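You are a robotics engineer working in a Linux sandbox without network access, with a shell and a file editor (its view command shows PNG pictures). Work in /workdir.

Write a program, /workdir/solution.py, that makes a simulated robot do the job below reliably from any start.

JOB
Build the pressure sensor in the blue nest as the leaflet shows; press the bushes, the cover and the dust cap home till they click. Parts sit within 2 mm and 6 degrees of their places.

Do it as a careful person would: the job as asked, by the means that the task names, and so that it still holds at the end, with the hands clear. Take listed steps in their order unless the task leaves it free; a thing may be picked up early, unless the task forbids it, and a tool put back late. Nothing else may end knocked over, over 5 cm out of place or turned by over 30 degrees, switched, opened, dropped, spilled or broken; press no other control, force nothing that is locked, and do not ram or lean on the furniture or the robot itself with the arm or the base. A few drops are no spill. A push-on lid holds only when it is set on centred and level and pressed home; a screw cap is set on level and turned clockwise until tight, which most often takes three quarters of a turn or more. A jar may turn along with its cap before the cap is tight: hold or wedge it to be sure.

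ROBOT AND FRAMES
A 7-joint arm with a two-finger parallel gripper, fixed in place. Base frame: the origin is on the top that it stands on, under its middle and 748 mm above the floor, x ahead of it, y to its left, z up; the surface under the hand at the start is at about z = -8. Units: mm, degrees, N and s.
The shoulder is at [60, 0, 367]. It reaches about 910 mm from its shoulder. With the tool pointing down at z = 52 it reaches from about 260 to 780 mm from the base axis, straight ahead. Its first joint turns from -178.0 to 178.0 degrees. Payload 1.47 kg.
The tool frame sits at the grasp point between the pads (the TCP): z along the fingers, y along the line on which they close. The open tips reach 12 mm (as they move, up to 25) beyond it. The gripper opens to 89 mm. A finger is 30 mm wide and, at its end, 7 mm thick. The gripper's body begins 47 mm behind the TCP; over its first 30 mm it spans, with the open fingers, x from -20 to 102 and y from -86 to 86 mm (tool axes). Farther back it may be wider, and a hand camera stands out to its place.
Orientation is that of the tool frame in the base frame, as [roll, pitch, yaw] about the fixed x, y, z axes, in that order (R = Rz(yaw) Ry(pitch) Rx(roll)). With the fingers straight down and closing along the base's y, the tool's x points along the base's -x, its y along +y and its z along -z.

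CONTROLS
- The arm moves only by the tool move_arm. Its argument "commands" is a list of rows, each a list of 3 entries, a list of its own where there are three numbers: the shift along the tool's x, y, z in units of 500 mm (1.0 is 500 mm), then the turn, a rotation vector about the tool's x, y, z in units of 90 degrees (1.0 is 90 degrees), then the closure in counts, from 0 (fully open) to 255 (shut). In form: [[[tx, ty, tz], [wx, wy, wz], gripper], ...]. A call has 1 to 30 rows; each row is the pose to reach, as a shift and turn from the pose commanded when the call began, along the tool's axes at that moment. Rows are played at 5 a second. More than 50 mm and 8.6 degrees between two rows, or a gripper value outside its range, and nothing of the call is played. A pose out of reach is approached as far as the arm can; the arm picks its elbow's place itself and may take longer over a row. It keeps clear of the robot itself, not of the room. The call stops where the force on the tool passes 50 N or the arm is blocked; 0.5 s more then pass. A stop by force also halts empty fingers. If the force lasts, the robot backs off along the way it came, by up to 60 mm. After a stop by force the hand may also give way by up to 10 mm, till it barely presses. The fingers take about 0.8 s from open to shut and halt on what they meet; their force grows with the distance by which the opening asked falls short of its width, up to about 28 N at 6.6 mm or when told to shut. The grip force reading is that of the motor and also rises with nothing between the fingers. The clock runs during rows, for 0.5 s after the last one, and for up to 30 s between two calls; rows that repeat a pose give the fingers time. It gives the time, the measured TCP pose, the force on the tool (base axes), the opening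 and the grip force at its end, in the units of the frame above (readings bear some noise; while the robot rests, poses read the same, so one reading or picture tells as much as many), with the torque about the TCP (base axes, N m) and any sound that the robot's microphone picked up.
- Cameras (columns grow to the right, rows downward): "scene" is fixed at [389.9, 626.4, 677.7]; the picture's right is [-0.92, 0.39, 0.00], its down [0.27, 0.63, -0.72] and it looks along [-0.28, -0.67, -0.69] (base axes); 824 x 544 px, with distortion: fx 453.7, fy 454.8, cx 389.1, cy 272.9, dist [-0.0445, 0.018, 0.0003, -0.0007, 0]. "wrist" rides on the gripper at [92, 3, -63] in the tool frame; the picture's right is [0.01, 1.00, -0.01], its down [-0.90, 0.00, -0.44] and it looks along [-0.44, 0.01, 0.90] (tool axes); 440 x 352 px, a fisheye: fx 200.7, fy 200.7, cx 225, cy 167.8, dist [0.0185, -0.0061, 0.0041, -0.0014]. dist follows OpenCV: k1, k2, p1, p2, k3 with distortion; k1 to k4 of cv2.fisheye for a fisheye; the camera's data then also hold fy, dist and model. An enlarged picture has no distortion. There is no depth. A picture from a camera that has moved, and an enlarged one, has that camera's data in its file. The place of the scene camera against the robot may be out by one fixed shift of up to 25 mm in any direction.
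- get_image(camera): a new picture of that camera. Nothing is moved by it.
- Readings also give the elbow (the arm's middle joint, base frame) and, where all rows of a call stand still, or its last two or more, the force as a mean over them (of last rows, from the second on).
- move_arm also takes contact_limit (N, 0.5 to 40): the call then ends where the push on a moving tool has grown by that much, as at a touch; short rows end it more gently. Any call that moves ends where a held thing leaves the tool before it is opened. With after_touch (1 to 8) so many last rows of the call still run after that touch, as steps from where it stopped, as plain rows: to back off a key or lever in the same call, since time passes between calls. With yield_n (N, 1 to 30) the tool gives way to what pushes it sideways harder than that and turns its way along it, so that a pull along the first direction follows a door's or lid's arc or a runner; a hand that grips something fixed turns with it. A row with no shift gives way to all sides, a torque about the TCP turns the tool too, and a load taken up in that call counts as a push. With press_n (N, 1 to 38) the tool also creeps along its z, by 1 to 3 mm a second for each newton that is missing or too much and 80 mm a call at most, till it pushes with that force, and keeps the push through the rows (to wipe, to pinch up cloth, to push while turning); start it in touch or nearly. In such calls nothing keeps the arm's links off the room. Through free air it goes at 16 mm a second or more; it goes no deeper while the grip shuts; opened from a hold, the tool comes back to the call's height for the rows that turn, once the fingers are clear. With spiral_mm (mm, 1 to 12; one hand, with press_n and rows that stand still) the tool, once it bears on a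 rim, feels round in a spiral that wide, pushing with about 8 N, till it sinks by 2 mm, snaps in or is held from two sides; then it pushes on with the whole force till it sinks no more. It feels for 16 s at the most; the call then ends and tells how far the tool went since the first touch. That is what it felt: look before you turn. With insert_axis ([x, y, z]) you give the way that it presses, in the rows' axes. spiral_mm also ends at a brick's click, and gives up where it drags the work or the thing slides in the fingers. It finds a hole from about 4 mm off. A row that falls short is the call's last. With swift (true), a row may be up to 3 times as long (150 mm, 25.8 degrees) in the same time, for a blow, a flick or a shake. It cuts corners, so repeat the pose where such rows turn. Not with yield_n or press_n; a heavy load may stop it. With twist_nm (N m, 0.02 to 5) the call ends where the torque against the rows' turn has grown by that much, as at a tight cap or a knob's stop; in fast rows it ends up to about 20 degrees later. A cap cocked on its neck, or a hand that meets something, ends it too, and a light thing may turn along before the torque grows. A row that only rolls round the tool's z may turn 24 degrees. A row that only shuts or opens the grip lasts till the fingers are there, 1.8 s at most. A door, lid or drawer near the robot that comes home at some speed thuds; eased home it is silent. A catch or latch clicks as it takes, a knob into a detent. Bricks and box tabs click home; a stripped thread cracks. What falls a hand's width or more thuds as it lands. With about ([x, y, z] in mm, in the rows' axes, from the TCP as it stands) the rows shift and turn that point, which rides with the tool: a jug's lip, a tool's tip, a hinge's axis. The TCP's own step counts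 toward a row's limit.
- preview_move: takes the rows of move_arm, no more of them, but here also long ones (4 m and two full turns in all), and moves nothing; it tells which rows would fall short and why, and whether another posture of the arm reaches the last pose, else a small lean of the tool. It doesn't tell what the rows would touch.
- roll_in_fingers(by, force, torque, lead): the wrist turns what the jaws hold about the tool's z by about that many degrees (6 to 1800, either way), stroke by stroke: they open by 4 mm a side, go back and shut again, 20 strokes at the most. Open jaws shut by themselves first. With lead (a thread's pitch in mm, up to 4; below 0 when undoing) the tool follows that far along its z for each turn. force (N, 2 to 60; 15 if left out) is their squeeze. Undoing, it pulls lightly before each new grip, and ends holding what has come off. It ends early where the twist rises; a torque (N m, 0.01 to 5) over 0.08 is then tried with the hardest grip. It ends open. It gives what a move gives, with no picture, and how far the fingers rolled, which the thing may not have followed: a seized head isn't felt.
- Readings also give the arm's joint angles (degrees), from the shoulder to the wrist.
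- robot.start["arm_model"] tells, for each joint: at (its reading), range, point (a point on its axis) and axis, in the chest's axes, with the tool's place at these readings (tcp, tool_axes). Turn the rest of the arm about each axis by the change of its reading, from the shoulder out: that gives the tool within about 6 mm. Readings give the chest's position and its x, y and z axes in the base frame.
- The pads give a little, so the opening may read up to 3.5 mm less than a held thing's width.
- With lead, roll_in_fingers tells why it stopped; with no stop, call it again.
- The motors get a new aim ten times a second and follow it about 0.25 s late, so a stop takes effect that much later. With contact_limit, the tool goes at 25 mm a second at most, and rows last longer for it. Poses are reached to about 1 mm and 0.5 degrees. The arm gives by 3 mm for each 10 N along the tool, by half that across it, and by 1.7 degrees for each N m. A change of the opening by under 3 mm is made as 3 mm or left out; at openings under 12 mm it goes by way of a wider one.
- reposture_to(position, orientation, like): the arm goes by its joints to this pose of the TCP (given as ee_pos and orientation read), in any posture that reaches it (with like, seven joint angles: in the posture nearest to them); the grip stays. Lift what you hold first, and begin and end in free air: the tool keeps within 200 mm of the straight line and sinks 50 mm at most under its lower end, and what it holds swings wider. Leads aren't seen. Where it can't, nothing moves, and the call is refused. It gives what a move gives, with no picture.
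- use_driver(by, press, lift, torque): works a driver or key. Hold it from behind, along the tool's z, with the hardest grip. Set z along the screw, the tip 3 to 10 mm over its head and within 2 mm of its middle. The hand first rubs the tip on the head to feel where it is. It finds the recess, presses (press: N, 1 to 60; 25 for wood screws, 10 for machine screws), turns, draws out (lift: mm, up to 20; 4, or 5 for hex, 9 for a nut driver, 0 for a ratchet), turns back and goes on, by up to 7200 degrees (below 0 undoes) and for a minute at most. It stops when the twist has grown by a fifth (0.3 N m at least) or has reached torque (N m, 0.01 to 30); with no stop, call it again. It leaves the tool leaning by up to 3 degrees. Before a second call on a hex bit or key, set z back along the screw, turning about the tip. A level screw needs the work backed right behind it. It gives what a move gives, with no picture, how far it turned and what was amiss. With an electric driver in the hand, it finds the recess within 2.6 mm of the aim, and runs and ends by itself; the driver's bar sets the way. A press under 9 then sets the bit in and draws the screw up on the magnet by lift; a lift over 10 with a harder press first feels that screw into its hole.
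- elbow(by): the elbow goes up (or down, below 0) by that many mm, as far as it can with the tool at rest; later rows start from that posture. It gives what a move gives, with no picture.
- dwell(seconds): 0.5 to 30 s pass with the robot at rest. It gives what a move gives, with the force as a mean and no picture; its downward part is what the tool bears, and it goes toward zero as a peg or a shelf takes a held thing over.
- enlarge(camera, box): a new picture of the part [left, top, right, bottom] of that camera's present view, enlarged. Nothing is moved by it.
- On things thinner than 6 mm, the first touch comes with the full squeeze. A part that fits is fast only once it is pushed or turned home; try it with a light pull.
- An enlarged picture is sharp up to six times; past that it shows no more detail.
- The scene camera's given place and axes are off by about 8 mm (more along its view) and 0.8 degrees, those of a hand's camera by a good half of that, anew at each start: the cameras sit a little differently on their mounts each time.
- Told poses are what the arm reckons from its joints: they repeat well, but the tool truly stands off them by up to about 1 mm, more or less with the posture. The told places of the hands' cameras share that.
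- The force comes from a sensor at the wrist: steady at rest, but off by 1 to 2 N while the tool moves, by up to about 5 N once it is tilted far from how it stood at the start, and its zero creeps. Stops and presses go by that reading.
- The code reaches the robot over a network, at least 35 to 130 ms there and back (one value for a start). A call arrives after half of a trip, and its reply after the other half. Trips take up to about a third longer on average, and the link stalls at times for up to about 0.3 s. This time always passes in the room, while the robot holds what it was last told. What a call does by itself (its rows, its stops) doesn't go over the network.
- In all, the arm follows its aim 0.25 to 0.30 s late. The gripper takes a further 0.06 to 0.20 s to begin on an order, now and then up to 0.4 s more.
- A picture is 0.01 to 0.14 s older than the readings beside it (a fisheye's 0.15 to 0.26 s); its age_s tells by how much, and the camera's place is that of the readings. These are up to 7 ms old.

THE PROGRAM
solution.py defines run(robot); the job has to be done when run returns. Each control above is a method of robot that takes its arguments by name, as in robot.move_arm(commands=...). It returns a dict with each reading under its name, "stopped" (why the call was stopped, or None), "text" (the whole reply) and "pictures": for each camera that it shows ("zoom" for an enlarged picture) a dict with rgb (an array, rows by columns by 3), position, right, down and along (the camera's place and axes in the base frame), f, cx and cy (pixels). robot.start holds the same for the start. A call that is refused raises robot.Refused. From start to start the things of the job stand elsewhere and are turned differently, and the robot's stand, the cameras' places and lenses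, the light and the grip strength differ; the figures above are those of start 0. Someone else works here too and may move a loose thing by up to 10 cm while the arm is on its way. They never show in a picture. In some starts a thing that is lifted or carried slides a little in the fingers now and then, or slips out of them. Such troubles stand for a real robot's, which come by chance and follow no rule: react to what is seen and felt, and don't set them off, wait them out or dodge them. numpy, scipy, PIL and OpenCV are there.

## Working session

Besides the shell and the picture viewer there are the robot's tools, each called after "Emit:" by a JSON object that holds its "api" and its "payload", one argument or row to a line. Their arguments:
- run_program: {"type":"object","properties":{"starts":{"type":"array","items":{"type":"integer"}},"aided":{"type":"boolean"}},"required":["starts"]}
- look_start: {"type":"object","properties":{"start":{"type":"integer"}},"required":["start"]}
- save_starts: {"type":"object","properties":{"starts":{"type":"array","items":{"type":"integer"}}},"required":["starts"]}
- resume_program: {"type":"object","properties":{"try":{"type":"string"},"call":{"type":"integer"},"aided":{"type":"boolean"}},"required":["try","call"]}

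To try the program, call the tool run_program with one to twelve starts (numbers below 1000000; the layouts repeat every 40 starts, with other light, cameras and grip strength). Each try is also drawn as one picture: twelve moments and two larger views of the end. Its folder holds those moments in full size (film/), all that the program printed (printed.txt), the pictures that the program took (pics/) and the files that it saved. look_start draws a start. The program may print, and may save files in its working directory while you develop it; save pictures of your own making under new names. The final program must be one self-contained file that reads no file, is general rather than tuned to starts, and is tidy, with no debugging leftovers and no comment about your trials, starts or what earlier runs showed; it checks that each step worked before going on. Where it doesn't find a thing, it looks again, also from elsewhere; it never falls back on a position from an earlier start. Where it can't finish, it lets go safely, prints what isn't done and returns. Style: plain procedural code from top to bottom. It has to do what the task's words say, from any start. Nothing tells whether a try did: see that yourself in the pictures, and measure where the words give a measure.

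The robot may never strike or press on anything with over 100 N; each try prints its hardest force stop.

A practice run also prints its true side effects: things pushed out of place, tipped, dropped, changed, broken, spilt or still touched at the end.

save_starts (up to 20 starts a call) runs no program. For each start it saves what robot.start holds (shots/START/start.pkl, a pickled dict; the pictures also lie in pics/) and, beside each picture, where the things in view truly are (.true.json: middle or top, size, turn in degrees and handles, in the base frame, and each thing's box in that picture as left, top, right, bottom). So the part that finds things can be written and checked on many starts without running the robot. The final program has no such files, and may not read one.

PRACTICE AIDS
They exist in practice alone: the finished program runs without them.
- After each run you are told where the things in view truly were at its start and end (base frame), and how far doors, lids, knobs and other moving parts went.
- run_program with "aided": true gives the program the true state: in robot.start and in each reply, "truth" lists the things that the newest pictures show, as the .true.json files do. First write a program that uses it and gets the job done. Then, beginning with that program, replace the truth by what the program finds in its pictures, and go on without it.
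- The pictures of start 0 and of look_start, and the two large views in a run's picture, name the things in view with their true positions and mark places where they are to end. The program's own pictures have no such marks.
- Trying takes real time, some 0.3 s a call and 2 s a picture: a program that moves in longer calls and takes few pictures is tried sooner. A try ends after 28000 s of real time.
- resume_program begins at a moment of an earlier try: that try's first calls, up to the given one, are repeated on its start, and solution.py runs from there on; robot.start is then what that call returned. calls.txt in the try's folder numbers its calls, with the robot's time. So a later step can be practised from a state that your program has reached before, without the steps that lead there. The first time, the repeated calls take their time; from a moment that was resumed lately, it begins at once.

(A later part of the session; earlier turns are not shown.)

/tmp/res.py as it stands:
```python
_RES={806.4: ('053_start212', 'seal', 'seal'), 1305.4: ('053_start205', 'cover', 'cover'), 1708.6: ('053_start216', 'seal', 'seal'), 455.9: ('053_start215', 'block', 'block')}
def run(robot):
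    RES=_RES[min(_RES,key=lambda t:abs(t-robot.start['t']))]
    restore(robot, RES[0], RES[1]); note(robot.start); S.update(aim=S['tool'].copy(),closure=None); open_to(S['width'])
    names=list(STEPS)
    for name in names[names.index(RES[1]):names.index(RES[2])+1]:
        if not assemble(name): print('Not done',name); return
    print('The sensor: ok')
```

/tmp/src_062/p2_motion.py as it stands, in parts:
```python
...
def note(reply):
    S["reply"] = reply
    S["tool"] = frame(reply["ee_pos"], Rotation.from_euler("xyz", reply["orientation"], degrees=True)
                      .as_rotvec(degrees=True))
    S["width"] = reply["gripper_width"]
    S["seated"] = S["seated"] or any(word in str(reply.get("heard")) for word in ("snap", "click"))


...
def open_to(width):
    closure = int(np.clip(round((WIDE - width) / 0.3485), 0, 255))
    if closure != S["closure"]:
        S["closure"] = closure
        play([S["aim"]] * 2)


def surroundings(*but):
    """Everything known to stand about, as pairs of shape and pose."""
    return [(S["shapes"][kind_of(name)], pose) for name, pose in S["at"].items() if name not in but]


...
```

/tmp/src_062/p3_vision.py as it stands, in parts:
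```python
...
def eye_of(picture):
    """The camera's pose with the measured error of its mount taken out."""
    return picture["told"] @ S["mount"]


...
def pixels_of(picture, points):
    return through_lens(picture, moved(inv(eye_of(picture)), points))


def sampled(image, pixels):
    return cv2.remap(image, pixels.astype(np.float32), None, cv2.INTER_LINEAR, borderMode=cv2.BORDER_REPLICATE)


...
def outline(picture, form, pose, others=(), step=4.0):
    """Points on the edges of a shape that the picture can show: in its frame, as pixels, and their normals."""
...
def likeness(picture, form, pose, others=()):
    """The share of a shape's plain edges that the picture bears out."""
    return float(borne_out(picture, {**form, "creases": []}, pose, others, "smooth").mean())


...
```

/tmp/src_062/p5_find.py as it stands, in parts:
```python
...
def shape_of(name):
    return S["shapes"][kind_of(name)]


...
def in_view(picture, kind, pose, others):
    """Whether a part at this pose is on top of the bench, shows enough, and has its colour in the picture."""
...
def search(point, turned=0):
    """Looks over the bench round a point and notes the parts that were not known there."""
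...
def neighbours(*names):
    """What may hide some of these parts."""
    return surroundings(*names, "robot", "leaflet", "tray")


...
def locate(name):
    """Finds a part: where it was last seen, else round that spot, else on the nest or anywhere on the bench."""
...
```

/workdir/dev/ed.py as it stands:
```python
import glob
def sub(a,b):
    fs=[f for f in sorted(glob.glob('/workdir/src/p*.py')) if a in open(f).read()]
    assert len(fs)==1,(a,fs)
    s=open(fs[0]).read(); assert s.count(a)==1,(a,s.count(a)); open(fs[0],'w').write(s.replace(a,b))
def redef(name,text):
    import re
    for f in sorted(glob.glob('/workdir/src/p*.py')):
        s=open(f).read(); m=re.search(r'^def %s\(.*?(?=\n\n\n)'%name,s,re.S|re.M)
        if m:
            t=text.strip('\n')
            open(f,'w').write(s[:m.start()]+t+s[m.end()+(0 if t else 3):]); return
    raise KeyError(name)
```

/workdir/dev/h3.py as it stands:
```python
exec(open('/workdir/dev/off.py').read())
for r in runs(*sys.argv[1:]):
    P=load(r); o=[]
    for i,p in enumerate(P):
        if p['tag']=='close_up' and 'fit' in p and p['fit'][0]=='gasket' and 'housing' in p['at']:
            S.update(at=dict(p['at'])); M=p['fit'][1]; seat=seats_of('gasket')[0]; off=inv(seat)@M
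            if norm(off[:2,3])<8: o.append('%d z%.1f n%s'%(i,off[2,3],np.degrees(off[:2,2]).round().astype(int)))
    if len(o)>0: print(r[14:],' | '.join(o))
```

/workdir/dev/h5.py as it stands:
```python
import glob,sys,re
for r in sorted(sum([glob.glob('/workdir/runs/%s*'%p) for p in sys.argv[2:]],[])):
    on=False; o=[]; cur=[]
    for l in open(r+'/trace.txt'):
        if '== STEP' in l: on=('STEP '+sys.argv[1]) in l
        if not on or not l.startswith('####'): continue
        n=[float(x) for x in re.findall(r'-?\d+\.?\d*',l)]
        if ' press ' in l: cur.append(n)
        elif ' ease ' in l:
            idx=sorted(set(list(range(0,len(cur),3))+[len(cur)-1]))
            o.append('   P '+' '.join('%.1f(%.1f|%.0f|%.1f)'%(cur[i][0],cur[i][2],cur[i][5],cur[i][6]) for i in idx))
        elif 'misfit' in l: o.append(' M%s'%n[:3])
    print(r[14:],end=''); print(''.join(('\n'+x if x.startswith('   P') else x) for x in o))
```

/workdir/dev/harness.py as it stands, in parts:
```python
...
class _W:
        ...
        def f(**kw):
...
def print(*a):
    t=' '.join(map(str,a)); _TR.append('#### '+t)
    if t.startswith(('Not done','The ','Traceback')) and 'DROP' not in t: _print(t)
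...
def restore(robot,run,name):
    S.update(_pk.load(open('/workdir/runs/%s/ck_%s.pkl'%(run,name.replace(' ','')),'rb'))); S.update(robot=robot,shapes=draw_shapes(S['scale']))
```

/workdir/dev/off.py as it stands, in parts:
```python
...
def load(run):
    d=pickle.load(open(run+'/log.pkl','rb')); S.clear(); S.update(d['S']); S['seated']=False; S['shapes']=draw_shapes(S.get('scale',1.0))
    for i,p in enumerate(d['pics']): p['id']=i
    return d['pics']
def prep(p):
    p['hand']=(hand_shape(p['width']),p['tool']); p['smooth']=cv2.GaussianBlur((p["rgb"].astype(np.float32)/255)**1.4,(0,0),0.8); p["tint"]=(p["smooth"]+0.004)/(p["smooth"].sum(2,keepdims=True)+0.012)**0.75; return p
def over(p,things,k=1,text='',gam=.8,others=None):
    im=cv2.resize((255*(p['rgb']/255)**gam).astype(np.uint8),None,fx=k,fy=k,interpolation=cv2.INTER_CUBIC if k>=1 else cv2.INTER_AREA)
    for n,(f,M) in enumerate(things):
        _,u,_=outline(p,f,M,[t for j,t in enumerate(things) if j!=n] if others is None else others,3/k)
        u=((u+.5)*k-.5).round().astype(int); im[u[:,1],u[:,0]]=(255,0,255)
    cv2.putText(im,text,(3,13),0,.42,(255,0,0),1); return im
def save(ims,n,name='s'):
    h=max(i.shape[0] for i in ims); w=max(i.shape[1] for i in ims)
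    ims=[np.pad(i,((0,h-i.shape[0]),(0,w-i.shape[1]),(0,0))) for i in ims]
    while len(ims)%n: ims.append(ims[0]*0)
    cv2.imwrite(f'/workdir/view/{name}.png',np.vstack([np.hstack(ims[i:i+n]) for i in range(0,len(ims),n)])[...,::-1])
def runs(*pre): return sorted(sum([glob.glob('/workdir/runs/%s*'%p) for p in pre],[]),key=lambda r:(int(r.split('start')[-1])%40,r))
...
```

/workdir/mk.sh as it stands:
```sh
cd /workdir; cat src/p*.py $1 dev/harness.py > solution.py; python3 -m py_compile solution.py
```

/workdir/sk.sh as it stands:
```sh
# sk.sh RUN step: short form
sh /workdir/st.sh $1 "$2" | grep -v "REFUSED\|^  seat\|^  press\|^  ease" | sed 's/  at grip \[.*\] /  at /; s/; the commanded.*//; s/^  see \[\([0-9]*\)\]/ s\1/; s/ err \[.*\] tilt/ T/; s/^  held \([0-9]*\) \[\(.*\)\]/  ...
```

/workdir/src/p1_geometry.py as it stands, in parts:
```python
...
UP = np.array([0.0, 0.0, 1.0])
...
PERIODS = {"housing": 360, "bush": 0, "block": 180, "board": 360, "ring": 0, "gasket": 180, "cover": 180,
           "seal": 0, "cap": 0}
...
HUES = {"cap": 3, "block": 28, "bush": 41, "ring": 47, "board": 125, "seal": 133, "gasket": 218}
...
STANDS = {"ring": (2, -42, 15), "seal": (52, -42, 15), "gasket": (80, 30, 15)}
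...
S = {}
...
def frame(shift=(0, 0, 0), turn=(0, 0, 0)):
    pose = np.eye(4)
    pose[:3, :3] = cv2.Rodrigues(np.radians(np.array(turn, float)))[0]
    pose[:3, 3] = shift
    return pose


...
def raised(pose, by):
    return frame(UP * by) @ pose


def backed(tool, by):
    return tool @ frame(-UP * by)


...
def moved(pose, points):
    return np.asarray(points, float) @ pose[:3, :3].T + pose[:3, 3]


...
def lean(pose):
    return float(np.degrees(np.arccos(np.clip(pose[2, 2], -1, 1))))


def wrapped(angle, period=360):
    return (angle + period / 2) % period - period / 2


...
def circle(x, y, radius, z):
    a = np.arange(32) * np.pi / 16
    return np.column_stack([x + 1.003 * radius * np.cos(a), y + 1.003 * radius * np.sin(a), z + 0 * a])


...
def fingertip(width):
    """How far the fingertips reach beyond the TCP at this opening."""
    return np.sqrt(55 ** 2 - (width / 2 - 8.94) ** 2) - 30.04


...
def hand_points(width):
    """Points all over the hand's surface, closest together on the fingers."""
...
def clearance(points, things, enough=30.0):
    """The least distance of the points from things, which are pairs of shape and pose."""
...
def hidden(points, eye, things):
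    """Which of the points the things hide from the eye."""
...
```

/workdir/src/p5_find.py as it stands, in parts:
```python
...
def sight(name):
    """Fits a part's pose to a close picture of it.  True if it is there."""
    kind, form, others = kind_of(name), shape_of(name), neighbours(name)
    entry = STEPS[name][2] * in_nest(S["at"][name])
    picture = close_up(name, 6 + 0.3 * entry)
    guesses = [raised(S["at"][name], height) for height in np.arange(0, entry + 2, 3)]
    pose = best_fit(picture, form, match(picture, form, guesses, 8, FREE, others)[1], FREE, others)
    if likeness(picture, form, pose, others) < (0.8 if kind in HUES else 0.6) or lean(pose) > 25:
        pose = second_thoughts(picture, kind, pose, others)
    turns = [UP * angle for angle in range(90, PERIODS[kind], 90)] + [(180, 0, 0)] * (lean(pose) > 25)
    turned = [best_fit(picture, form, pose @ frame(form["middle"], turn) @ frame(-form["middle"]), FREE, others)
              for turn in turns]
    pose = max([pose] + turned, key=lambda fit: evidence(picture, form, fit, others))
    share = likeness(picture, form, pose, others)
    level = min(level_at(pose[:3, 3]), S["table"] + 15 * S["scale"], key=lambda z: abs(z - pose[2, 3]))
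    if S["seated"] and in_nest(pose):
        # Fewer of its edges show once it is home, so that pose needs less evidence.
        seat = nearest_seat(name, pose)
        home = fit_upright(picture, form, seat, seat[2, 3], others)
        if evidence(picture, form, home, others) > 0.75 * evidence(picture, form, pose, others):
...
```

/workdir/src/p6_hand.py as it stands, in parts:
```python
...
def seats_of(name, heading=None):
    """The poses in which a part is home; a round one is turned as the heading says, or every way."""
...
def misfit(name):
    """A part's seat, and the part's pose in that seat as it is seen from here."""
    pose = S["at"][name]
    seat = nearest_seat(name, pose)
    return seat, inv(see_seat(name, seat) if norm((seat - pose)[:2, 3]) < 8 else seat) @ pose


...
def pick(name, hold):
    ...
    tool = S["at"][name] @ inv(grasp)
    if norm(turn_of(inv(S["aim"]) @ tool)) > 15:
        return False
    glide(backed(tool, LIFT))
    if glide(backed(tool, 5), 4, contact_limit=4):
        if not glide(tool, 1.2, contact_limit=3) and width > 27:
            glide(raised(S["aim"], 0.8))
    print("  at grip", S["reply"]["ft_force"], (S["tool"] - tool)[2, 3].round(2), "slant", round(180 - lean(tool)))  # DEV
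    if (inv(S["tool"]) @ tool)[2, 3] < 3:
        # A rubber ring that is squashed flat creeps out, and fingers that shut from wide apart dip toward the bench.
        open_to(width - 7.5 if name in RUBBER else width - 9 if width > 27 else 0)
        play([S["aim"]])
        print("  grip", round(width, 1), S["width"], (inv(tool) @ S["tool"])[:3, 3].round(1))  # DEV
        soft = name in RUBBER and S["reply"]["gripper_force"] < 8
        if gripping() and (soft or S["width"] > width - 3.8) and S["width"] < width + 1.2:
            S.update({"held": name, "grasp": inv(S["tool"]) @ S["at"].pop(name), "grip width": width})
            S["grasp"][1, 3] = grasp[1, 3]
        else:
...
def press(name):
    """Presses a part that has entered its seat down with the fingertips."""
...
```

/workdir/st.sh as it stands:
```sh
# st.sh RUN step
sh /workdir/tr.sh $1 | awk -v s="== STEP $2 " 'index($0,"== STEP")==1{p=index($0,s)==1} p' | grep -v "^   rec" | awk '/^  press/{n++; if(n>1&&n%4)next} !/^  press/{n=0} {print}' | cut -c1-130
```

```bash
cd /workdir && for r in runs/063*; do echo "$r: $(awk '/== STEP gasket/{p=1} /== STEP block/{if(p)exit} p' $r/trace.txt | grep 'misfit\|DROP\|LOST\|drag \[\|drag None\| ease \|  grip \| down ' | sed 's/#### *//; s/gasket misfit//; s/ t .*//; s/ease.*/P/; s/grip.*/G/; s/down.*/D/; s/The DROP.*/\nDROP/; s/LOST.*/L/; s/drag \[.*/drag/; s/  */ /g' | tr '\n' ' ')"; done; sh sk.sh 063_start331 gasket | tail -5 | cut -c1-600
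```

```text
runs/063_start326:  [370.4 -13.9 16.1] G  DROP L  [ 0.1 -3.4 1.3] P  [2.6 0. 9.5]  [53.4 -7.5 40.9] G  [138.7 -29.5 15.4] G  DROP L  [41.6 1.8 25.9] G  DROP L  [38.5 4.2 38.3] G  [165.5 -29.6 24.2] G  DROP L  [ 70.7 -18.5 19.4] G  DROP L  [55.3 -7.3 36.9] G  [139.1 -29.5 15.2] G D  [0.3 6.6 4.5] P  [0.3 0.6 0.1] 
runs/063_start329:  [390.6 -12.1 1.2] G  DROP L  [46.6 -7.3 40.2] G  [144.1 -26. 13.5] G D  [0.2 6.8 3.8] P  [0.4 0.5 0.3] 
runs/063_start331:  [366.9 -13.5 10.9] G L  [367.4 -13.7 10.6] G  DROP L  [ 0.4 -2.5 2.8] P  [ 89.5 -19.4 14.6] G  [ 87.7 -19.6 25.5] G L  [ 82.7 -22.6 11.7] G  DROP L  [ 3.2 35.1 16.6]  [ 83.3 -22.2 12.5] G  DROP L  [ 0.7 -1.5 2.3] 
runs/063_start334:  [330.5 -12.2 8.9] G  DROP L  [ 64.4 -10.4 30. ] G  DROP L  [59.3 -8.3 27.1] G  DROP L  [12.6 28. 25.6]  [15.2 35.2 22.9]  [43. -6.5 37.4] G  [140.2 -26.5 13.1] G  DROP L  [ 71. -15.4 8.3] G  DROP L  [ 75.6 -15. 23.9] G D  [0.8 4.5 8.3]  [0.4 4. 8.6] P  [0.5 0.2 0.2] 
runs/063_start339:  [338.6 -13. 9.9] G  DROP L  [ 84.6 -15.9 25.3] G  DROP L  [ 90.4 -28.2 2.5] G  DROP L  [133.3 -20.3 4.7] G  DROP L  [ 0. -3.5 0.1]  [ 0.2 -2.8 2. ] P  [57.7 -7.5 33.2] G  [220. -28.5 37.3] G  DROP L  [ 3.5 4.6 13. ]  [44.6 -8.7 37.2] G  [220.3 -28.4 37. ] G D  [0.6 6.9 5. ] P  [0.6 4.4 7.8]  [0.6 4.5 7.8] P  [0.7 4.7 6.8] drag None  [0.6 4.8 6.8] P  [0.5 4.4 7.8]  [0.5 4.4 7.9] P 
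runs/063_start346:  [326.7 -13.9 16.9] G  DROP L  [45.3 -3.2 28.3] G L  [ 78. -6.5 155.2] drag  [ 76.7 -10.2 28.2] G  DROP L  [ 79.4 -10.1 33.6] G L  [ 72. -21. 6.9] drag None  [56.9 -3.5 46.6] G  DROP L  [ 3.2 34.2 34.6]  [ 3.8 36.4 12.2]  [34.6 -2.9 38. ] G  [139.7 -29.4 19.1] G  [133.7 -29.3 18.3] G  DROP L  [49.5 -2.1 27.2] G  DROP L  [74.2 -8.3 19.8] G D  [0.4 6.3 3.5] P  [0.7 0.5 0. ] 
runs/063_start350:  [351.7 -12.8 36.5] G  DROP L  [ 83.5 -16.8 22.4] G  DROP L  [ 0.2 -2.4 2.3] P  [ 0.1 -0.9 7.2]  [54.4 -5.7 32.7] G  [140.2 -27.7 15.4] G  DROP L  [68.5 -7.7 35.3] G  DROP L  [ 77.9 -18. 21.1] G  DROP L  [ 89.4 -18.1 28.6] G D  [0.7 5.9 5.3] P  [ 0.5 -0. 0.1] 
runs/063_start359:  [362.1 -12.9 42.6] G  DROP L  [ 82.2 -11.1 31.5] G  DROP L  [ 0.2 -2.4 1.7] P  [ 0.3 -2.6 4.1] P  [ 0.2 -2.4 1.9] drag None  [ 0.1 -2.7 1.6] P  [ 0.4 -2.7 1.6] P  [63.1 -7.5 39.9] G  [141.8 -27.8 19.1] G  DROP L  [ 89.6 -17.2 23.7] G  DROP L  [ 83.2 -21.5 26.6]  [ 83.4 -12.3 151. ] drag  [ 82.3 -15.8 28.1] G  DROP L  [ 79.5 -13.1 15.2] G  [ 97.2 -17.3 15.3]  [ 96.2 -16.9 19.2] G D  [0.4 5.8 6.2] P  [1.7 0.5 0.1] 
M [ 87.7 -19.6 25.5] t 658.1; s95 0.94 lean 20.1 T 20; at 1.3 slant 20; grip 3.8 3.6; ! 393 [538.8, 49.8, 89.8] the held thing left the tool;LOST gasket 0.0 [517. 73. 64.]; s96 0.92 lean 11.2 T 12
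M [ 82.7 -22.6 11.7] t 688.9; s97 0.96 lean 11.6 T 12; at -0.28 slant 12; grip 3.8 3.6;The DROP gasket 45 call 413 looks 4;LOST gasket 0.0 [470. 141. 64.]; s98 0.52 lean 0.3 T 12; s99 0.51 lean 16.7 T 12
M [ 3.2 35.1 16.6] t 742.0; square 52.8 69.2 0.0 [0.0, -0.2, 0.2]; square 52.8 65.3 0.1 [0.0, -0.4, 0.4]; square 52.8 61.1 0.0 [0.1, -0.4, 0.1]; square 52.8 57.2 0.0 [0.1, -0.3, 0.3]; square 52.8 53.3 0.0 [0.1, -0.3, 0.1]; square 52.8 61.1 0.2 [0.1, -0.5, 0.1]; square 67.5 83.2 0.1 [0.3, -0.4, 0.1]; square 67.5 79.3 0.0 [0.2, -0.4, 0.1]; square 67.5 75.1 0.0 [0.5, -0.3, 0.2]; square 67.5 71.2 0.0 [0.3, -0.4, 0.2]; square 67.5 67.1 0.0 [0.2, -0.4, 0.2]; square 67.5 75.1 0.1 [0.2, -0.3, 0.2]; s103 0.56 lean 0.0 T 12; s104 0.47 lean 0.0 T 12; s107 0.75 lean 0.3 T 12; s108 0.97 lean 12.0 T 12
M [ 83.3 -22.2 12.5] t 855.8; s109 0.95 lean 12.1 T 12; at -0.48 slant 12; grip 3.8 3.6;The DROP gasket 53 call 477 looks 2;LOST gasket 0.0 [478. 145. 64.]; s110 0.53 lean 0.2 T 12; s111 0.66 lean 2.3 T 12
M [ 0.7 -1.5 2.3] t 911.5;
```

```bash
cd /workdir && sed -i "s/for i in idx))/for i in idx)); cur=[]/" dev/h5.py && python3 dev/h5.py gasket 063_start339 | tail -5 | cut -c1-420; python3 dev/h3.py 063_start339; awk '/== STEP gasket/{p=1} p' runs/063_start339/trace.txt | tail -62 | head -48 | cut -c1-140 | grep -v "####   press"
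```

```text
   P -3.5(-0.5|0|46.1) -4.2(-0.0|9|46.8) -4.1(0.5|17|44.4) M[57.7, -7.5, 33.2] M[220.0, -28.5, 37.3] M[3.5, 4.6, 13.0] M[44.6, -8.7, 37.2] M[220.3, -28.4, 37.0] M[0.6, 6.9, 5.0]
   P 7.4(0.1|2|46.4) 6.6(0.0|6|46.8) 3.9(-0.3|8|47.3) 1.4(-0.1|8|47.3) -0.4(-0.1|12|47.9) -0.7(0.1|14|48.5) M[0.6, 4.4, 7.8] M[0.6, 4.5, 7.8]
   P 5.2(-0.2|1|46.8) 2.6(-0.3|3|46.8) 1.2(-0.7|7|46.4) 0.1(-0.6|12|47.3) -0.5(-0.4|15|47.6) M[0.7, 4.7, 6.8] M[0.6, 4.8, 6.8]
   P 5.6(0.2|3|46.4) 4.5(0.1|8|46.4) 1.2(-0.5|7|46.4) -0.2(-0.2|12|47.6) -0.5(-0.1|15|47.9) M[0.5, 4.4, 7.8] M[0.5, 4.4, 7.9]
   P 6.5(0.0|1|46.8) 4.2(-0.5|4|47.3) 1.2(-1.0|7|46.8) 1.1(-1.1|12|46.8) -0.7(-0.9|16|47.6)
063_start339 71 z13.7 n[0 0] | 72 z13.7 n[0 0] | 77 z18.7 n[0 0] | 78 z18.7 n[0 0] | 83 z13.6 n[0 0] | 84 z13.6 n[0 0] | 89 z18.2 n[0 0] | 90 z-3.7 n[0 0] | 92 z0.0 n[0 0] | 93 z-3.0 n[-1 -2] | 96 z0.0 n[0 0] | 97 z0.0 n[0 0] | 107 z17.7 n[0 0] | 108 z4.5 n[-12  -4] | 126 z6.7 n[ 0 -5] | 129 z4.4 n[8 0] | 133 z4.3 n[8 0] | 136 z4.6 n[7 0] | 139 z4.6 n[7 0] | 142 z4.4 n[8 0] | 146 z4.3 n[ 8 -1]
678 1492.0 mov [314.8, -42.9, 78.1] [179.8, 0.2, -49.4] F[-1.0, 0.3, 0.4] w85.2 g0.0 j[-10, 3, 0, 170, 0, 7, 40]   
####   seat 145 [-0.43  0.35  0.15] 0.12 0.81
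680 1497.4 mov [314.7, -43.0, 47.9] [179.8, 0.1, -49.4] F[-0.4, 0.4, 0.4] w85.2 g0.1 j[-9, 13, 0, 169, 0, -2, 40] {'contact_limit': 3}  
681 1498.7 mov [314.5, -43.0, 47.8] [179.8, 0.2, -49.4] F[-0.5, 0.3, 0.3] w81.3 g0.2 j[-9, 13, 0, 169, 0, -2, 40]   
####   square 65.2 81.3 0.2 [-0.5, 0.3, 0.3]
682 1499.8 mov [314.5, -43.0, 47.7] [179.8, 0.2, -49.4] F[-0.5, 0.2, 0.2] w77.2 g0.1 j[-9, 13, 0, 169, 0, -2, 40]   
####   square 65.2 77.2 0.1 [-0.5, 0.2, 0.2]
683 1501.1 mov [314.5, -43.0, 47.7] [179.8, 0.2, -49.4] F[-0.4, 0.5, 0.3] w73.3 g0.0 j[-9, 13, 0, 169, 0, -2, 40]   
####   square 65.2 73.3 0.0 [-0.4, 0.5, 0.3]
684 1502.2 mov [314.5, -43.0, 47.6] [179.8, 0.2, -49.4] F[-0.7, 0.3, 0.4] w69.2 g0.2 j[-9, 13, 0, 169, 0, -2, 40]   
####   square 65.2 69.2 0.2 [-0.7, 0.3, 0.4]
685 1503.5 mov [314.4, -43.0, 47.6] [179.8, 0.2, -49.4] F[-0.5, 0.2, 0.1] w65.3 g0.3 j[-9, 13, 0, 169, 0, -2, 40]   
####   square 65.2 65.3 0.3 [-0.5, 0.2, 0.1]
686 1505.0 mov [314.9, -43.1, 47.8] [180.0, 0.0, -49.4] F[-0.4, 0.1, 0.5] w73.3 g0.0 j[-10, 13, 0, 169, 0, -2, 40]   
####   square 65.2 73.3 0.0 [-0.4, 0.1, 0.5]
687 1506.7 mov [313.9, -43.0, 78.4] [180.0, 0.0, -49.4] F[-1.0, 0.4, 0.1] w73.3 g0.0 j[-10, 3, 0, 171, 0, 6, 40]   
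688 1508.4 rep [302.7, -44.6, 146.0] [-179.7, 14.8, -9.6] F[-0.2, 0.4, 0.4] w73.3 g0.0 j[-10, -10, -1, 161, 0, 44, -1]   
689 1509.3 mov [302.6, -44.5, 145.7] [-179.8, 14.9, -9.7] F[-0.1, 0.3, 0.4] w73.3 g0.1 j[-10, -10, -1, 161, 0, 44, -1]   
####    rec 146 gasket [(0, 0.54, 530), (15, 0.52, 442), (21, 0.29, 21), (61, 0.33, -39)]
####   see [146] 0.78 lean 7.9 err [ 0.8 -0.5  0.9] tilt 172
####   seat 147 [-0.2  -0.05  0.08] 0.04 0.78
#### gasket misfit [0.5 4.4 7.9] t 1509.3
692 1532.0 mov [302.6, -44.5, 145.7] [-179.8, 14.9, -9.7] F[-0.3, 0.4, 0.6] w46.4 g0.0 j[-10, -10, -1, 161, 0, 44, -1]   
693 1533.9 rep [316.1, -42.9, 81.4] [180.0, 0.1, 40.4] F[-0.7, 0.4, 0.2] w46.4 g0.0 j[-6, 2, -3, 170, 1, 8, -50]   
694 1535.8 mov [316.5, -42.9, 64.8] [-179.9, 0.1, 40.3] F[-1.0, 0.2, 0.3] w46.4 g0.1 j[-8, 8, -1, 170, 3, 3, -52] {'contact_limit': 4}  
####   seat 148 [-0.81 -0.63  0.22] -0.17 0.75
696 1538.2 mov [315.4, -43.2, 63.6] [-179.9, 0.1, 40.3] F[-0.6, 0.2, 0.7] w46.4 g0.1 j[-8, 8, -1, 170, 3, 2, -52]   
697 1539.9 mov [315.1, -42.1, 60.1] [-179.8, 0.1, 40.5] F[-2.1, 2.5, 0.4] w46.8 g1.5 j[-8, 9, 0, 170, 3, 2, -52] {'contact_limit': 3} stoppe
698 1541.2 mov [315.0, -42.2, 60.1] [-179.8, 0.1, 40.5] F[-2.0, 2.8, 1.1] w46.8 g1.1 j[-9, 9, 0, 170, 3, 1, -52]   
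699 1542.5 mov [314.6, -42.4, 59.6] [-179.7, 0.0, 40.5] F[-2.0, 3.1, 3.8] w47.3 g2.4 j[-9, 9, 1, 170, 3, 1, -52]   
700 1543.8 mov [314.3, -42.1, 58.3] [-179.7, 0.0, 40.5] F[-1.4, 3.2, 3.1] w46.8 g1.6 j[-9, 10, 1, 170, 3, 1, -52]   
701 1545.1 mov [314.2, -42.2, 57.8] [-179.7, 0.0, 40.5] F[-2.2, 2.9, 4.5] w47.3 g1.8 j[-10, 10, 1, 170, 3, 1, -52]   
702 1546.4 mov [313.8, -42.1, 56.6] [-179.7, 0.0, 40.5] F[-1.8, 3.4, 3.6] w47.3 g1.8 j[-10, 10, 1, 170, 3, 0, -52]   
703 1547.7 mov [313.8, -42.1, 55.2] [-179.7, 0.0, 40.5] F[-2.3, 2.7, 3.9] w47.3 g1.5 j[-10, 11, 1, 170, 3, 0, -52]   
704 1549.6 mov [313.7, -41.9, 54.8] [-179.9, 0.1, 40.6] F[-2.9, 3.5, 6.9] w46.8 g4.9 j[-8, 11, 0, 170, 3, 0, -52]   
705 1550.9 mov [313.7, -41.9, 54.7] [-179.9, 0.1, 40.6] F[-3.4, 3.3, 9.9] w46.8 g4.6 j[-8, 11, 0, 170, 3, 0, -52]   
706 1552.2 mov [313.6, -41.9, 54.7] [180.0, 0.0, 40.6] F[-2.1, 4.5, 9.5] w46.8 g4.4 j[-8, 11, 0, 170, 3, 0, -52]   
707 1553.5 mov [313.5, -42.0, 54.7] [179.9, 0.0, 40.6] F[-2.8, 4.7, 12.4] w46.8 g4.7 j[-8, 11, 0, 170, 3, -1, -52]   
```

```bash
cd /workdir && cat > /tmp/a.py <<'E'
exec(open('/workdir/dev/off.py').read())
P=load(runs('063_start359')[0]); p=P[141]; S['at']=dict(p['at']); M=p['fit'][1]
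T=frame([270.9,-338.9,41.0],Rotation.from_euler('xyz',[-178.3,7.6,-70.5],degrees=True).as_rotvec(degrees=True))
for w in (14.5,10,6,3.6,2,0): print(w,round(clearance(moved(T,hand_points(w)),surroundings('gasket')),2),round(clearance(moved(T,hand_points(w)),[(shape_of('gasket'),M)]),2))
tip=T@frame((0,0,fingertip(3.6))); print('tip in gasket',(inv(M)@tip)[:3,3],'in nest',(inv(S['at']['nest'])@tip)[:3,3],S['scale'])
ims=[over(prep(P[i]),[(shape_of('gasket'),P[i]['fit'][1])],1) for i in (141,142)]
u=pixels_of(p,tip[:3,3]).ravel().astype(int); cv2.circle(ims[0],tuple(map(int,u)),6,(255,0,0),2)
P=load(runs('063_start339')[0]); L=[p for p in P if p['tag']=='close_up'][-1]
ims.append(over(prep(L),[(shape_of('gasket'),L['fit'][1])],1)); save([cv2.resize(i,(440,440),interpolation=cv2.INTER_AREA) for i in ims],3)
E
python3 /tmp/a.py
```

```text
14.5 2.41 5.22
10 3.27 3.0
6 3.61 1.0
3.6 3.78 -0.2
2 3.92 -0.97
0 4.1 -0.82
tip in gasket [ -0.1  -29.96   1.93] in nest [ 46.54 -18.19   6.16] 0.9972956918948639Traceback (most recent call last):
  File "/tmp/a.py", line 6, in <module>
    ims=[over(prep(P[i]),[(shape_of('gasket'),P[i]['fit'][1])],1) for i in (141,142)]
                                              ~~~~^^^^^^^
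KeyError: 'fit'
```

View /workdir/view/s.png

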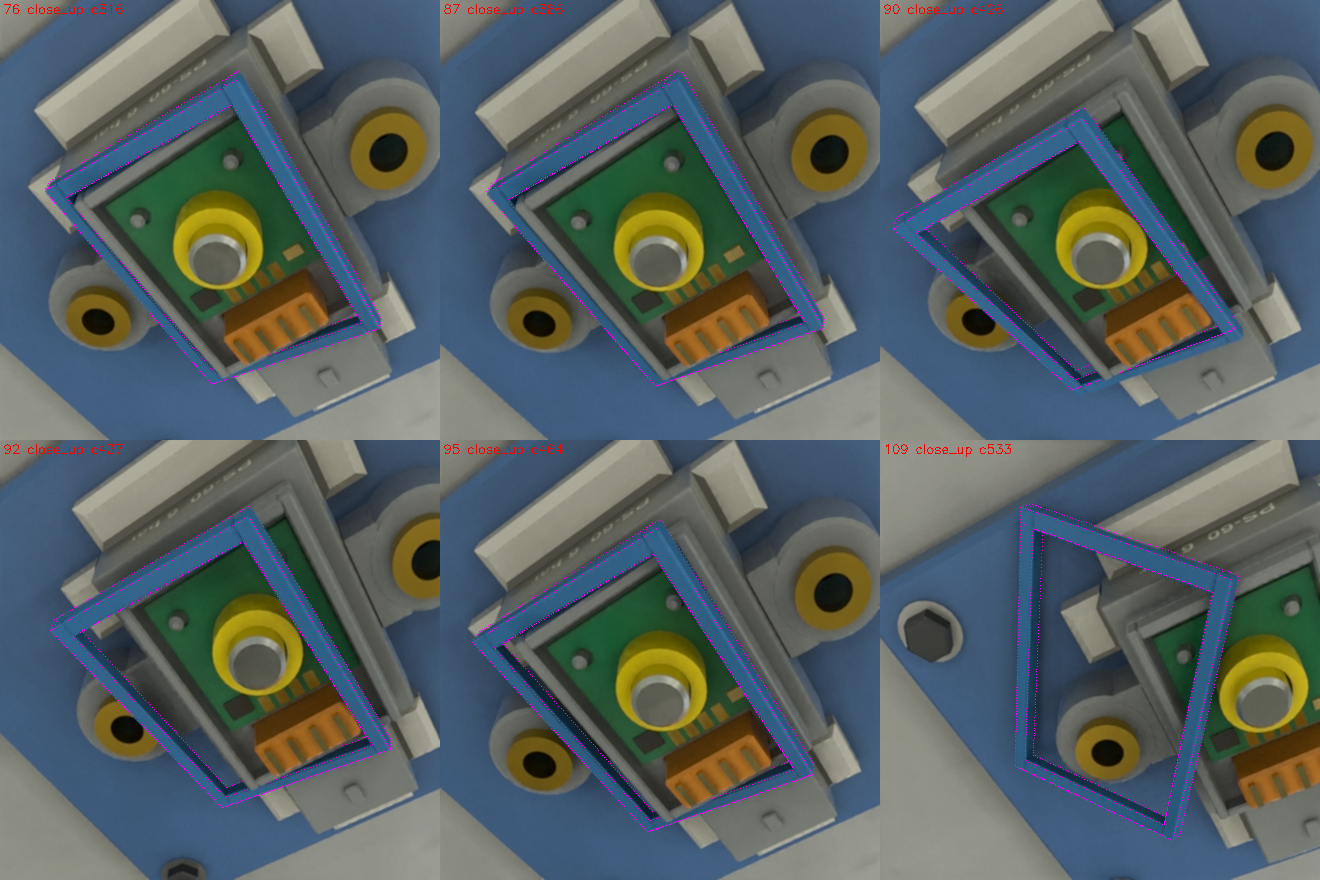

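```bash
cd /workdir && python3 - <<'E'
import glob,re
for r in sorted(glob.glob('runs/0[2-6]*')):
    try: T=open(r+'/trace.txt').read()
    except: continue
    for part in T.split('== STEP ')[1:]:
        nm=part.split(' call')[0]
        if nm not in('ring','seal','gasket'): continue
        o=[]; t=None
        for l in part.split('\n'):
            m=re.search(r'tilt (\d+)',l)
            if m: t=int(m.group(1))
            if 'misfit' in l and t and t>120: o.append('%d%s'%(t,re.sub(' +',' ',l.split('misfit ')[1].split(' t')[0])))
            if ' ease ' in l and o: o.append('P')
        if o: print(r[5:],nm,' '.join(o)[:330])
E
sed -i 's/for i in (141,142)/for i in (141,)/; s/for i in ims\],3)/for i in ims],2)/; s/(440,440)/(600,600)/' /tmp/a.py; python3 /tmp/a.py >/dev/null
```

```text
036_start100 seal 180[116.6 -56.2 0. ] 180[123.1 -56.2 0. ] 180[130. -56.2 0. ] 180[ 0.8 21.8 0.6] P P 180[ 0.3 -0.5 1.2]
038_start100 seal 180[104.4 -56.2 0. ] 180[105.3 -56.2 0. ] 178[ 0.9 21.9 2. ] P P 179[ 0.4 -0.5 1.4]
053_start210 ring 180[0.3 0.1 0.2]
053_start212 seal 180[ 57. -42.4 0.7] 180[ 56.6 -42.5 0.7] 180[ 56.5 -42.3 0.7] 180[ 56.7 -42.6 0.7] 180[ 56.9 -41.9 0.9] 180[ 56.7 -42.1 0.8] 180[ 56.7 -42.3 0.6] 180[ 56.7 -42.1 0.7] 180[ 56.6 -42.3 0.6] 180[ 56.5 -42.2 0.7]
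053_start216 seal 180[26.3 -4.5 0.2]
063_start339 gasket 180[133.3 -20.3 4.7] 148[ 0. -3.5 0.1] 148[ 0.2 -2.8 2. ] P 146[57.7 -7.5 33.2] 180[220. -28.5 37.3] 142[ 3.5 4.6 13. ] 142[44.6 -8.7 37.2] 180[220.3 -28.4 37. ] 175[0.6 6.9 5. ] P 172[0.6 4.4 7.8] 172[0.6 4.5 7.8] P 173[0.7 4.7 6.8] 173[0.6 4.8 6.8] P 172[0.5 4.4 7.8] 172[0.5 4.4 7.9] P
```

View /workdir/view/s.png

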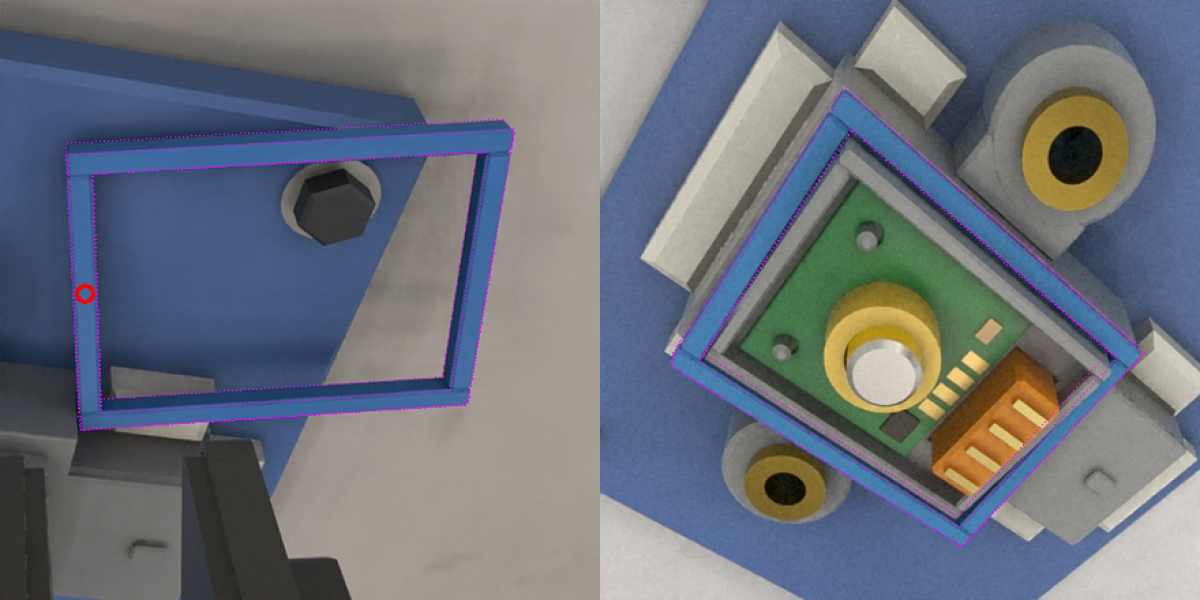

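```bash
cd /workdir && cat > dev/h8.py <<'E'
exec(open('/workdir/dev/off.py').read())
def blue(p,M,others):
    ring=np.mean(S['shapes']['gasket']['creases'],0)
    pts=moved(M,np.linspace(ring,np.roll(ring,1,0),15).reshape(-1,3))
    pts=pts[~hidden(pts,eye_of(p)[:3,3],[p['hand']]+others)]
    if not len(pts): return 0,0
    h,s,v=cv2.split(cv2.cvtColor(sampled(p['smooth'],pixels_of(p,pts)[None]),cv2.COLOR_RGB2HSV))
    return round(float(((s>.35)&(abs(wrapped(h-218))<45)).mean()),2),len(pts)
good=[];bad=[];unk=[]
for r in runs(*sys.argv[1:]):
    P=load(r)
    for p in P:
        if p['tag'] in('close_up','examine') and 'fit' in p and p['fit'][0]=='gasket':
            S.update(at=dict(p['at']),mount=p['mount']); prep(p); M=p['fit'][1]; o=neighbours('gasket'); f=shape_of('gasket')
            lk=likeness(p,f,M,o)
            if lk<.5 or not in_view(p,'gasket',M,o): continue
            ts=[t for t in p['truth'] or [] if t['name']=='cover gasket']
            row=(*blue(p,M,o),round(float(lk),2),r[14:]+':%d'%p['id'])
            if p['truth'] is None: unk.append(row)
            else: (good if ts and norm(moved(M,f['middle'])-ts[0]['centre'])<(5 if p['tag']=='close_up' else 15) else bad).append(row)
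print('good',len(good),sorted(good)[:12]); print('bad',len(bad),sorted(bad)[::-1]); print('unk',len(unk),sorted(unk)[:16])
E
python3 dev/h8.py 063 062 059
```

```text
good 193 [(0.55, 60, 0.74, '063_start334:135'), (0.71, 48, 0.89, '063_start350:156'), (0.77, 47, 0.86, '063_start326:159'), (0.82, 60, 0.84, '063_start359:144'), (0.87, 47, 0.77, '063_start329:90'), (0.91, 33, 0.78, '063_start359:155'), (0.92, 60, 0.8, '063_start329:76'), (0.95, 60, 0.92, '063_start334:116'), (0.97, 36, 0.82, '063_start346:202'), (0.97, 60, 0.88, '063_start334:83'), (0.97, 60, 0.88, '063_start339:115'), (0.98, 57, 0.9, '063_start326:147')]
bad 24 [(1.0, 58, 0.89, '063_start359:129'), (1.0, 35, 0.71, '063_start326:119'), (1.0, 26, 0.6, '063_start346:131'), (0.94, 36, 0.93, '063_start350:134'), (0.5, 60, 0.5, '063_start346:145'), (0.5, 28, 0.82, '063_start339:110'), (0.48, 60, 0.52, '063_start346:140'), (0.48, 60, 0.5, '063_start334:99'), (0.47, 60, 0.51, '063_start331:99'), (0.45, 60, 0.54, '063_start334:96'), (0.3, 40, 0.65, '063_start326:77'), (0.2, 49, 0.54, '063_start339:108'), (0.12, 43, 0.82, '063_start326:73'), (0.08, 60, 0.73, '063_start359:102'), (0.07, 60, 0.85, '063_start359:98'), (0.07, 60, 0.75, '063_start359:94'), (0.07, 57, 0.76, '063_start350:104'), (0.06, 51, 0.69, '063_start350:108'), (0.05, 60, 0.73, '063_start359:86'), (0.05, 42, 0.83, '063_start359:90'), (0.04, 50, 0.85, '063_start339:93'), (0.03, 60, 0.91, '063_start339:90'), (0.0, 60, 0.66, '063_start331:111'), (0.0, 53, 0.76, '063_start331:76')]
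unk 198 [(0.43, 60, 0.61, '062_start284:80'), (0.53, 60, 0.87, '059_start276:86'), (0.55, 60, 0.78, '059_start242:97'), (0.55, 60, 0.78, '062_start318:79'), (0.55, 60, 0.85, '059_start272:80'), (0.56, 59, 0.68, '059_start251:87'), (0.58, 60, 0.89, '062_start313:79'), (0.6, 60, 0.94, '059_start257:81'), (0.63, 60, 0.73, '062_start289:77'), (0.65, 60, 0.88, '059_start247:88'), (0.68, 47, 0.59, '062_start293:82'), (0.7, 47, 0.74, '059_start255:79'), (0.72, 47, 0.83, '062_start281:80'), (0.74, 47, 0.87, '059_start266:100'), (0.74, 47, 0.88, '059_start275:94'), (0.75, 60, 0.89, '062_start280:81')]
```

```bash
cd /workdir && sed -i 's/pts=pts\[~hidden(pts,/pts=pts[~hidden(pts-2*UP,/' dev/h8.py && python3 dev/h8.py 063 062 059; python3 - <<'E'
exec(open('/workdir/dev/off.py').read())
ims=[]
for a in '063_start359:129 063_start326:119 063_start346:131 063_start334:135 062_start318:79 059_start251:87 062_start289:77 062_start293:82'.split():
    r,i=a.split(':'); P=load(runs(r)[0]); p=prep(P[int(i)]); ims.append(cv2.resize(over(p,[(shape_of('gasket'),p['fit'][1])],1,a),(330,330),interpolation=cv2.INTER_AREA))
save(ims,4)
E
```

```text
good 193 [(0.82, 60, 0.84, '063_start359:144'), (0.91, 33, 0.78, '063_start359:155'), (0.92, 60, 0.8, '063_start329:76'), (0.95, 60, 0.92, '063_start334:116'), (0.97, 33, 0.89, '063_start350:156'), (0.97, 60, 0.88, '063_start334:83'), (0.97, 60, 0.88, '063_start339:115'), (0.98, 57, 0.9, '063_start326:147'), (0.98, 58, 0.89, '063_start326:86'), (1.0, 27, 0.9, '063_start359:128'), (1.0, 32, 0.74, '063_start334:135'), (1.0, 33, 0.77, '063_start329:90')]
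bad 24 [(1.0, 55, 0.89, '063_start359:129'), (1.0, 35, 0.71, '063_start326:119'), (1.0, 16, 0.6, '063_start346:131'), (1.0, 4, 0.73, '063_start359:102'), (1.0, 2, 0.82, '063_start339:110'), (0.94, 33, 0.93, '063_start350:134'), (0.5, 60, 0.5, '063_start346:145'), (0.48, 60, 0.52, '063_start346:140'), (0.48, 60, 0.5, '063_start334:99'), (0.47, 60, 0.51, '063_start331:99'), (0.45, 60, 0.54, '063_start334:96'), (0.32, 28, 0.65, '063_start326:77'), (0.23, 43, 0.54, '063_start339:108'), (0.12, 17, 0.73, '063_start359:86'), (0.1, 21, 0.83, '063_start359:90'), (0.09, 35, 0.69, '063_start350:108'), (0.05, 19, 0.76, '063_start350:104'), (0.0, 38, 0.66, '063_start331:111'), (0.0, 20, 0.76, '063_start331:76'), (0.0, 17, 0.75, '063_start359:94'), (0.0, 7, 0.85, '063_start339:93'), (0, 0, 0.91, '063_start339:90'), (0, 0, 0.85, '063_start359:98'), (0, 0, 0.82, '063_start326:73')]
unk 198 [(0.43, 60, 0.61, '062_start284:80'), (0.67, 57, 0.73, '062_start289:77'), (0.7, 47, 0.68, '059_start251:87'), (0.74, 47, 0.87, '059_start266:100'), (0.88, 57, 0.85, '062_start284:71'), (0.89, 47, 0.6, '062_start280:77'), (0.94, 47, 0.72, '062_start283:94'), (0.94, 47, 0.72, '062_start283:98'), (0.94, 53, 0.96, '059_start257:74'), (0.95, 37, 0.94, '059_start257:81'), (0.96, 50, 0.79, '062_start283:87'), (0.96, 51, 0.95, '059_start257:78'), (0.97, 33, 0.78, '059_start251:80'), (0.97, 33, 0.78, '062_start301:82'), (0.98, 43, 0.89, '059_start242:94'), (0.98, 56, 0.81, '062_start284:97')]
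```

View /workdir/view/s.png

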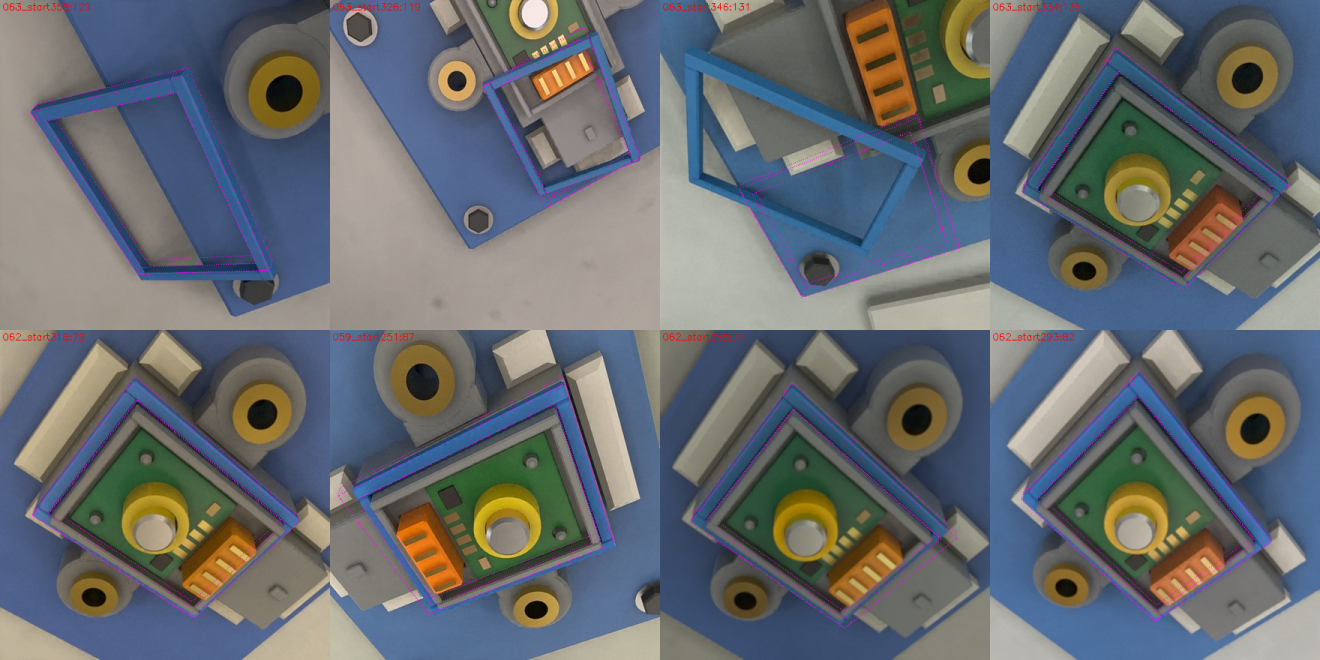

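```bash
cd /workdir && python3 - <<'E'
exec(open('/workdir/dev/ed.py').read())
redef('in_view','''
def coloured(picture, kind, pixels):
    """Which of these rows of pixels have the colour of that kind of part."""
    hue, saturation, value = cv2.split(cv2.cvtColor(sampled(picture["smooth"], pixels), cv2.COLOR_RGB2HSV))
    if kind in HUES:
        return (saturation > (0.52 if HUES[kind] < 90 else 0.35)) & (abs(wrapped(hue - HUES[kind])) < 45)
    return (saturation < 0.55) & (value < (0.26 if kind == "cover" else 1)) | (value < 0.1)


def in_view(picture, kind, pose, others):
    """Whether a part at this pose is on top of the bench, shows enough, and has its colour in the picture."""
    form, hiding = S["shapes"][kind], [picture["hand"]] + others
    if moved(pose, form["corners"])[:, 2].min() < S["table"] - 8:
        return False
    _, pixels, normals = outline(picture, form, pose, hiding)
    if len(pixels) <= 0.3 * len(outline(picture, form, pose, hiding[:1])[1]):
        return False
    if kind == "gasket":
        # The housing has its outline and the nest its colour, so the colour has to show all along its own top.
        loop = moved(pose, np.mean(form["creases"], 0))
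        points = np.vstack(np.linspace(loop, np.roll(loop, 1, 0), 15))
        shown = ~hidden(points - 2 * UP, eye_of(picture)[:3, 3], hiding)
        return (shown & coloured(picture, kind, pixels_of(picture, points)[None])).sum() > 0.6 * max(shown.sum(), 25)
    if kind in HUES:
        return coloured(picture, kind, pixels + np.multiply.outer((-3, 3), normals)).any(0).mean() > 0.3
    inward = pixels_of(picture, moved(pose, form["middle"])) - pixels
    return coloured(picture, kind, pixels + np.multiply.outer((0.15, 0.4, 0.65), inward)).mean() > 0.85
''')
sub('''    turns = [UP * angle for angle in range(90, PERIODS[kind], 90)] + [(180, 0, 0)] * (lean(pose) > 25)
''','''    turns = [UP * angle for angle in range(90, PERIODS[kind], 90)]
    turns += [(180, 0, 0)] * (lean(pose) > 25 and kind not in STANDS)
''')
sub('''    if (inv(S["tool"]) @ tool)[2, 3] < 3:
''','''    # A thin wall takes the full squeeze at once, and would be shot out by pads that catch only its edge.
    overlap = -clearance(moved(backed(S["tool"], 1.2), hand_points(width - 1.5)), [(shape_of(name), S["at"][name])])
    print("  overlap", round(overlap, 2))  # DEV
    if (inv(S["tool"]) @ tool)[2, 3] < 3 and (width > 6 or overlap > 0):
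''')
E
cat dev/res.py; grep -n "def sampled" -A6 src/p3*
```

```text
def run(robot):
    restore(robot, RES[0], RES[1]); note(robot.start); S.update(aim=S['tool'].copy(),closure=None); open_to(S['width'])
    names=list(STEPS)
    for name in names[names.index(RES[1]):names.index(RES[2])+1]:
        if not assemble(name): print('Not done',name); return
    print('The sensor: ok')
29:def sampled(image, pixels):
30-    return cv2.remap(image, pixels.astype(np.float32), None, cv2.INTER_LINEAR, borderMode=cv2.BORDER_REPLICATE)
31-
32-
33-def snap(point=None, radius=0.0):
34-    """A picture from the hand's camera: its whole view, or enlarged on a ball round a point."""
35-    if point is None:
```

```bash
cd /workdir && cat > /tmp/t.py <<'E'

_play=play; _E={'on':False,'f':14}
def play(poses,**g):
    r=_play(poses,**g)
    if _E['on']:
        o=S['robot'].get_image(camera='wrist'); t=[t for t in o['truth'] if t['name']=='cover gasket']
        print('T z%.1f F%s w%.1f'%(S['tool'][2,3],S['reply']['ft_force'],S['width']),t and (t[0]['centre'],t[0].get('tilt')))
    return r
import inspect
_push=push
def hard(floor,most,clicking):
    S['seated']=False; _push(floor,32,True)
def run(robot):
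    global push
    restore(robot,'063_start339','gasket'); note(robot.start); S.update(aim=S['tool'].copy(),closure=None,tried=[],seated=False); open_to(S['width'])
    S['at']['gasket']=raised(seats_of('gasket')[0],4)
    for k in range(2):
        if not locate('gasket'): print('The not found'); return
        seat,off=misfit('gasket'); print('The off',off[:3,3].round(1),np.degrees(off[:2,2]).round(1))
        _E['on']=True; press('gasket'); _E['on']=False; push=hard
E
sh mk.sh /tmp/t.py
```

```text
(no output)
```

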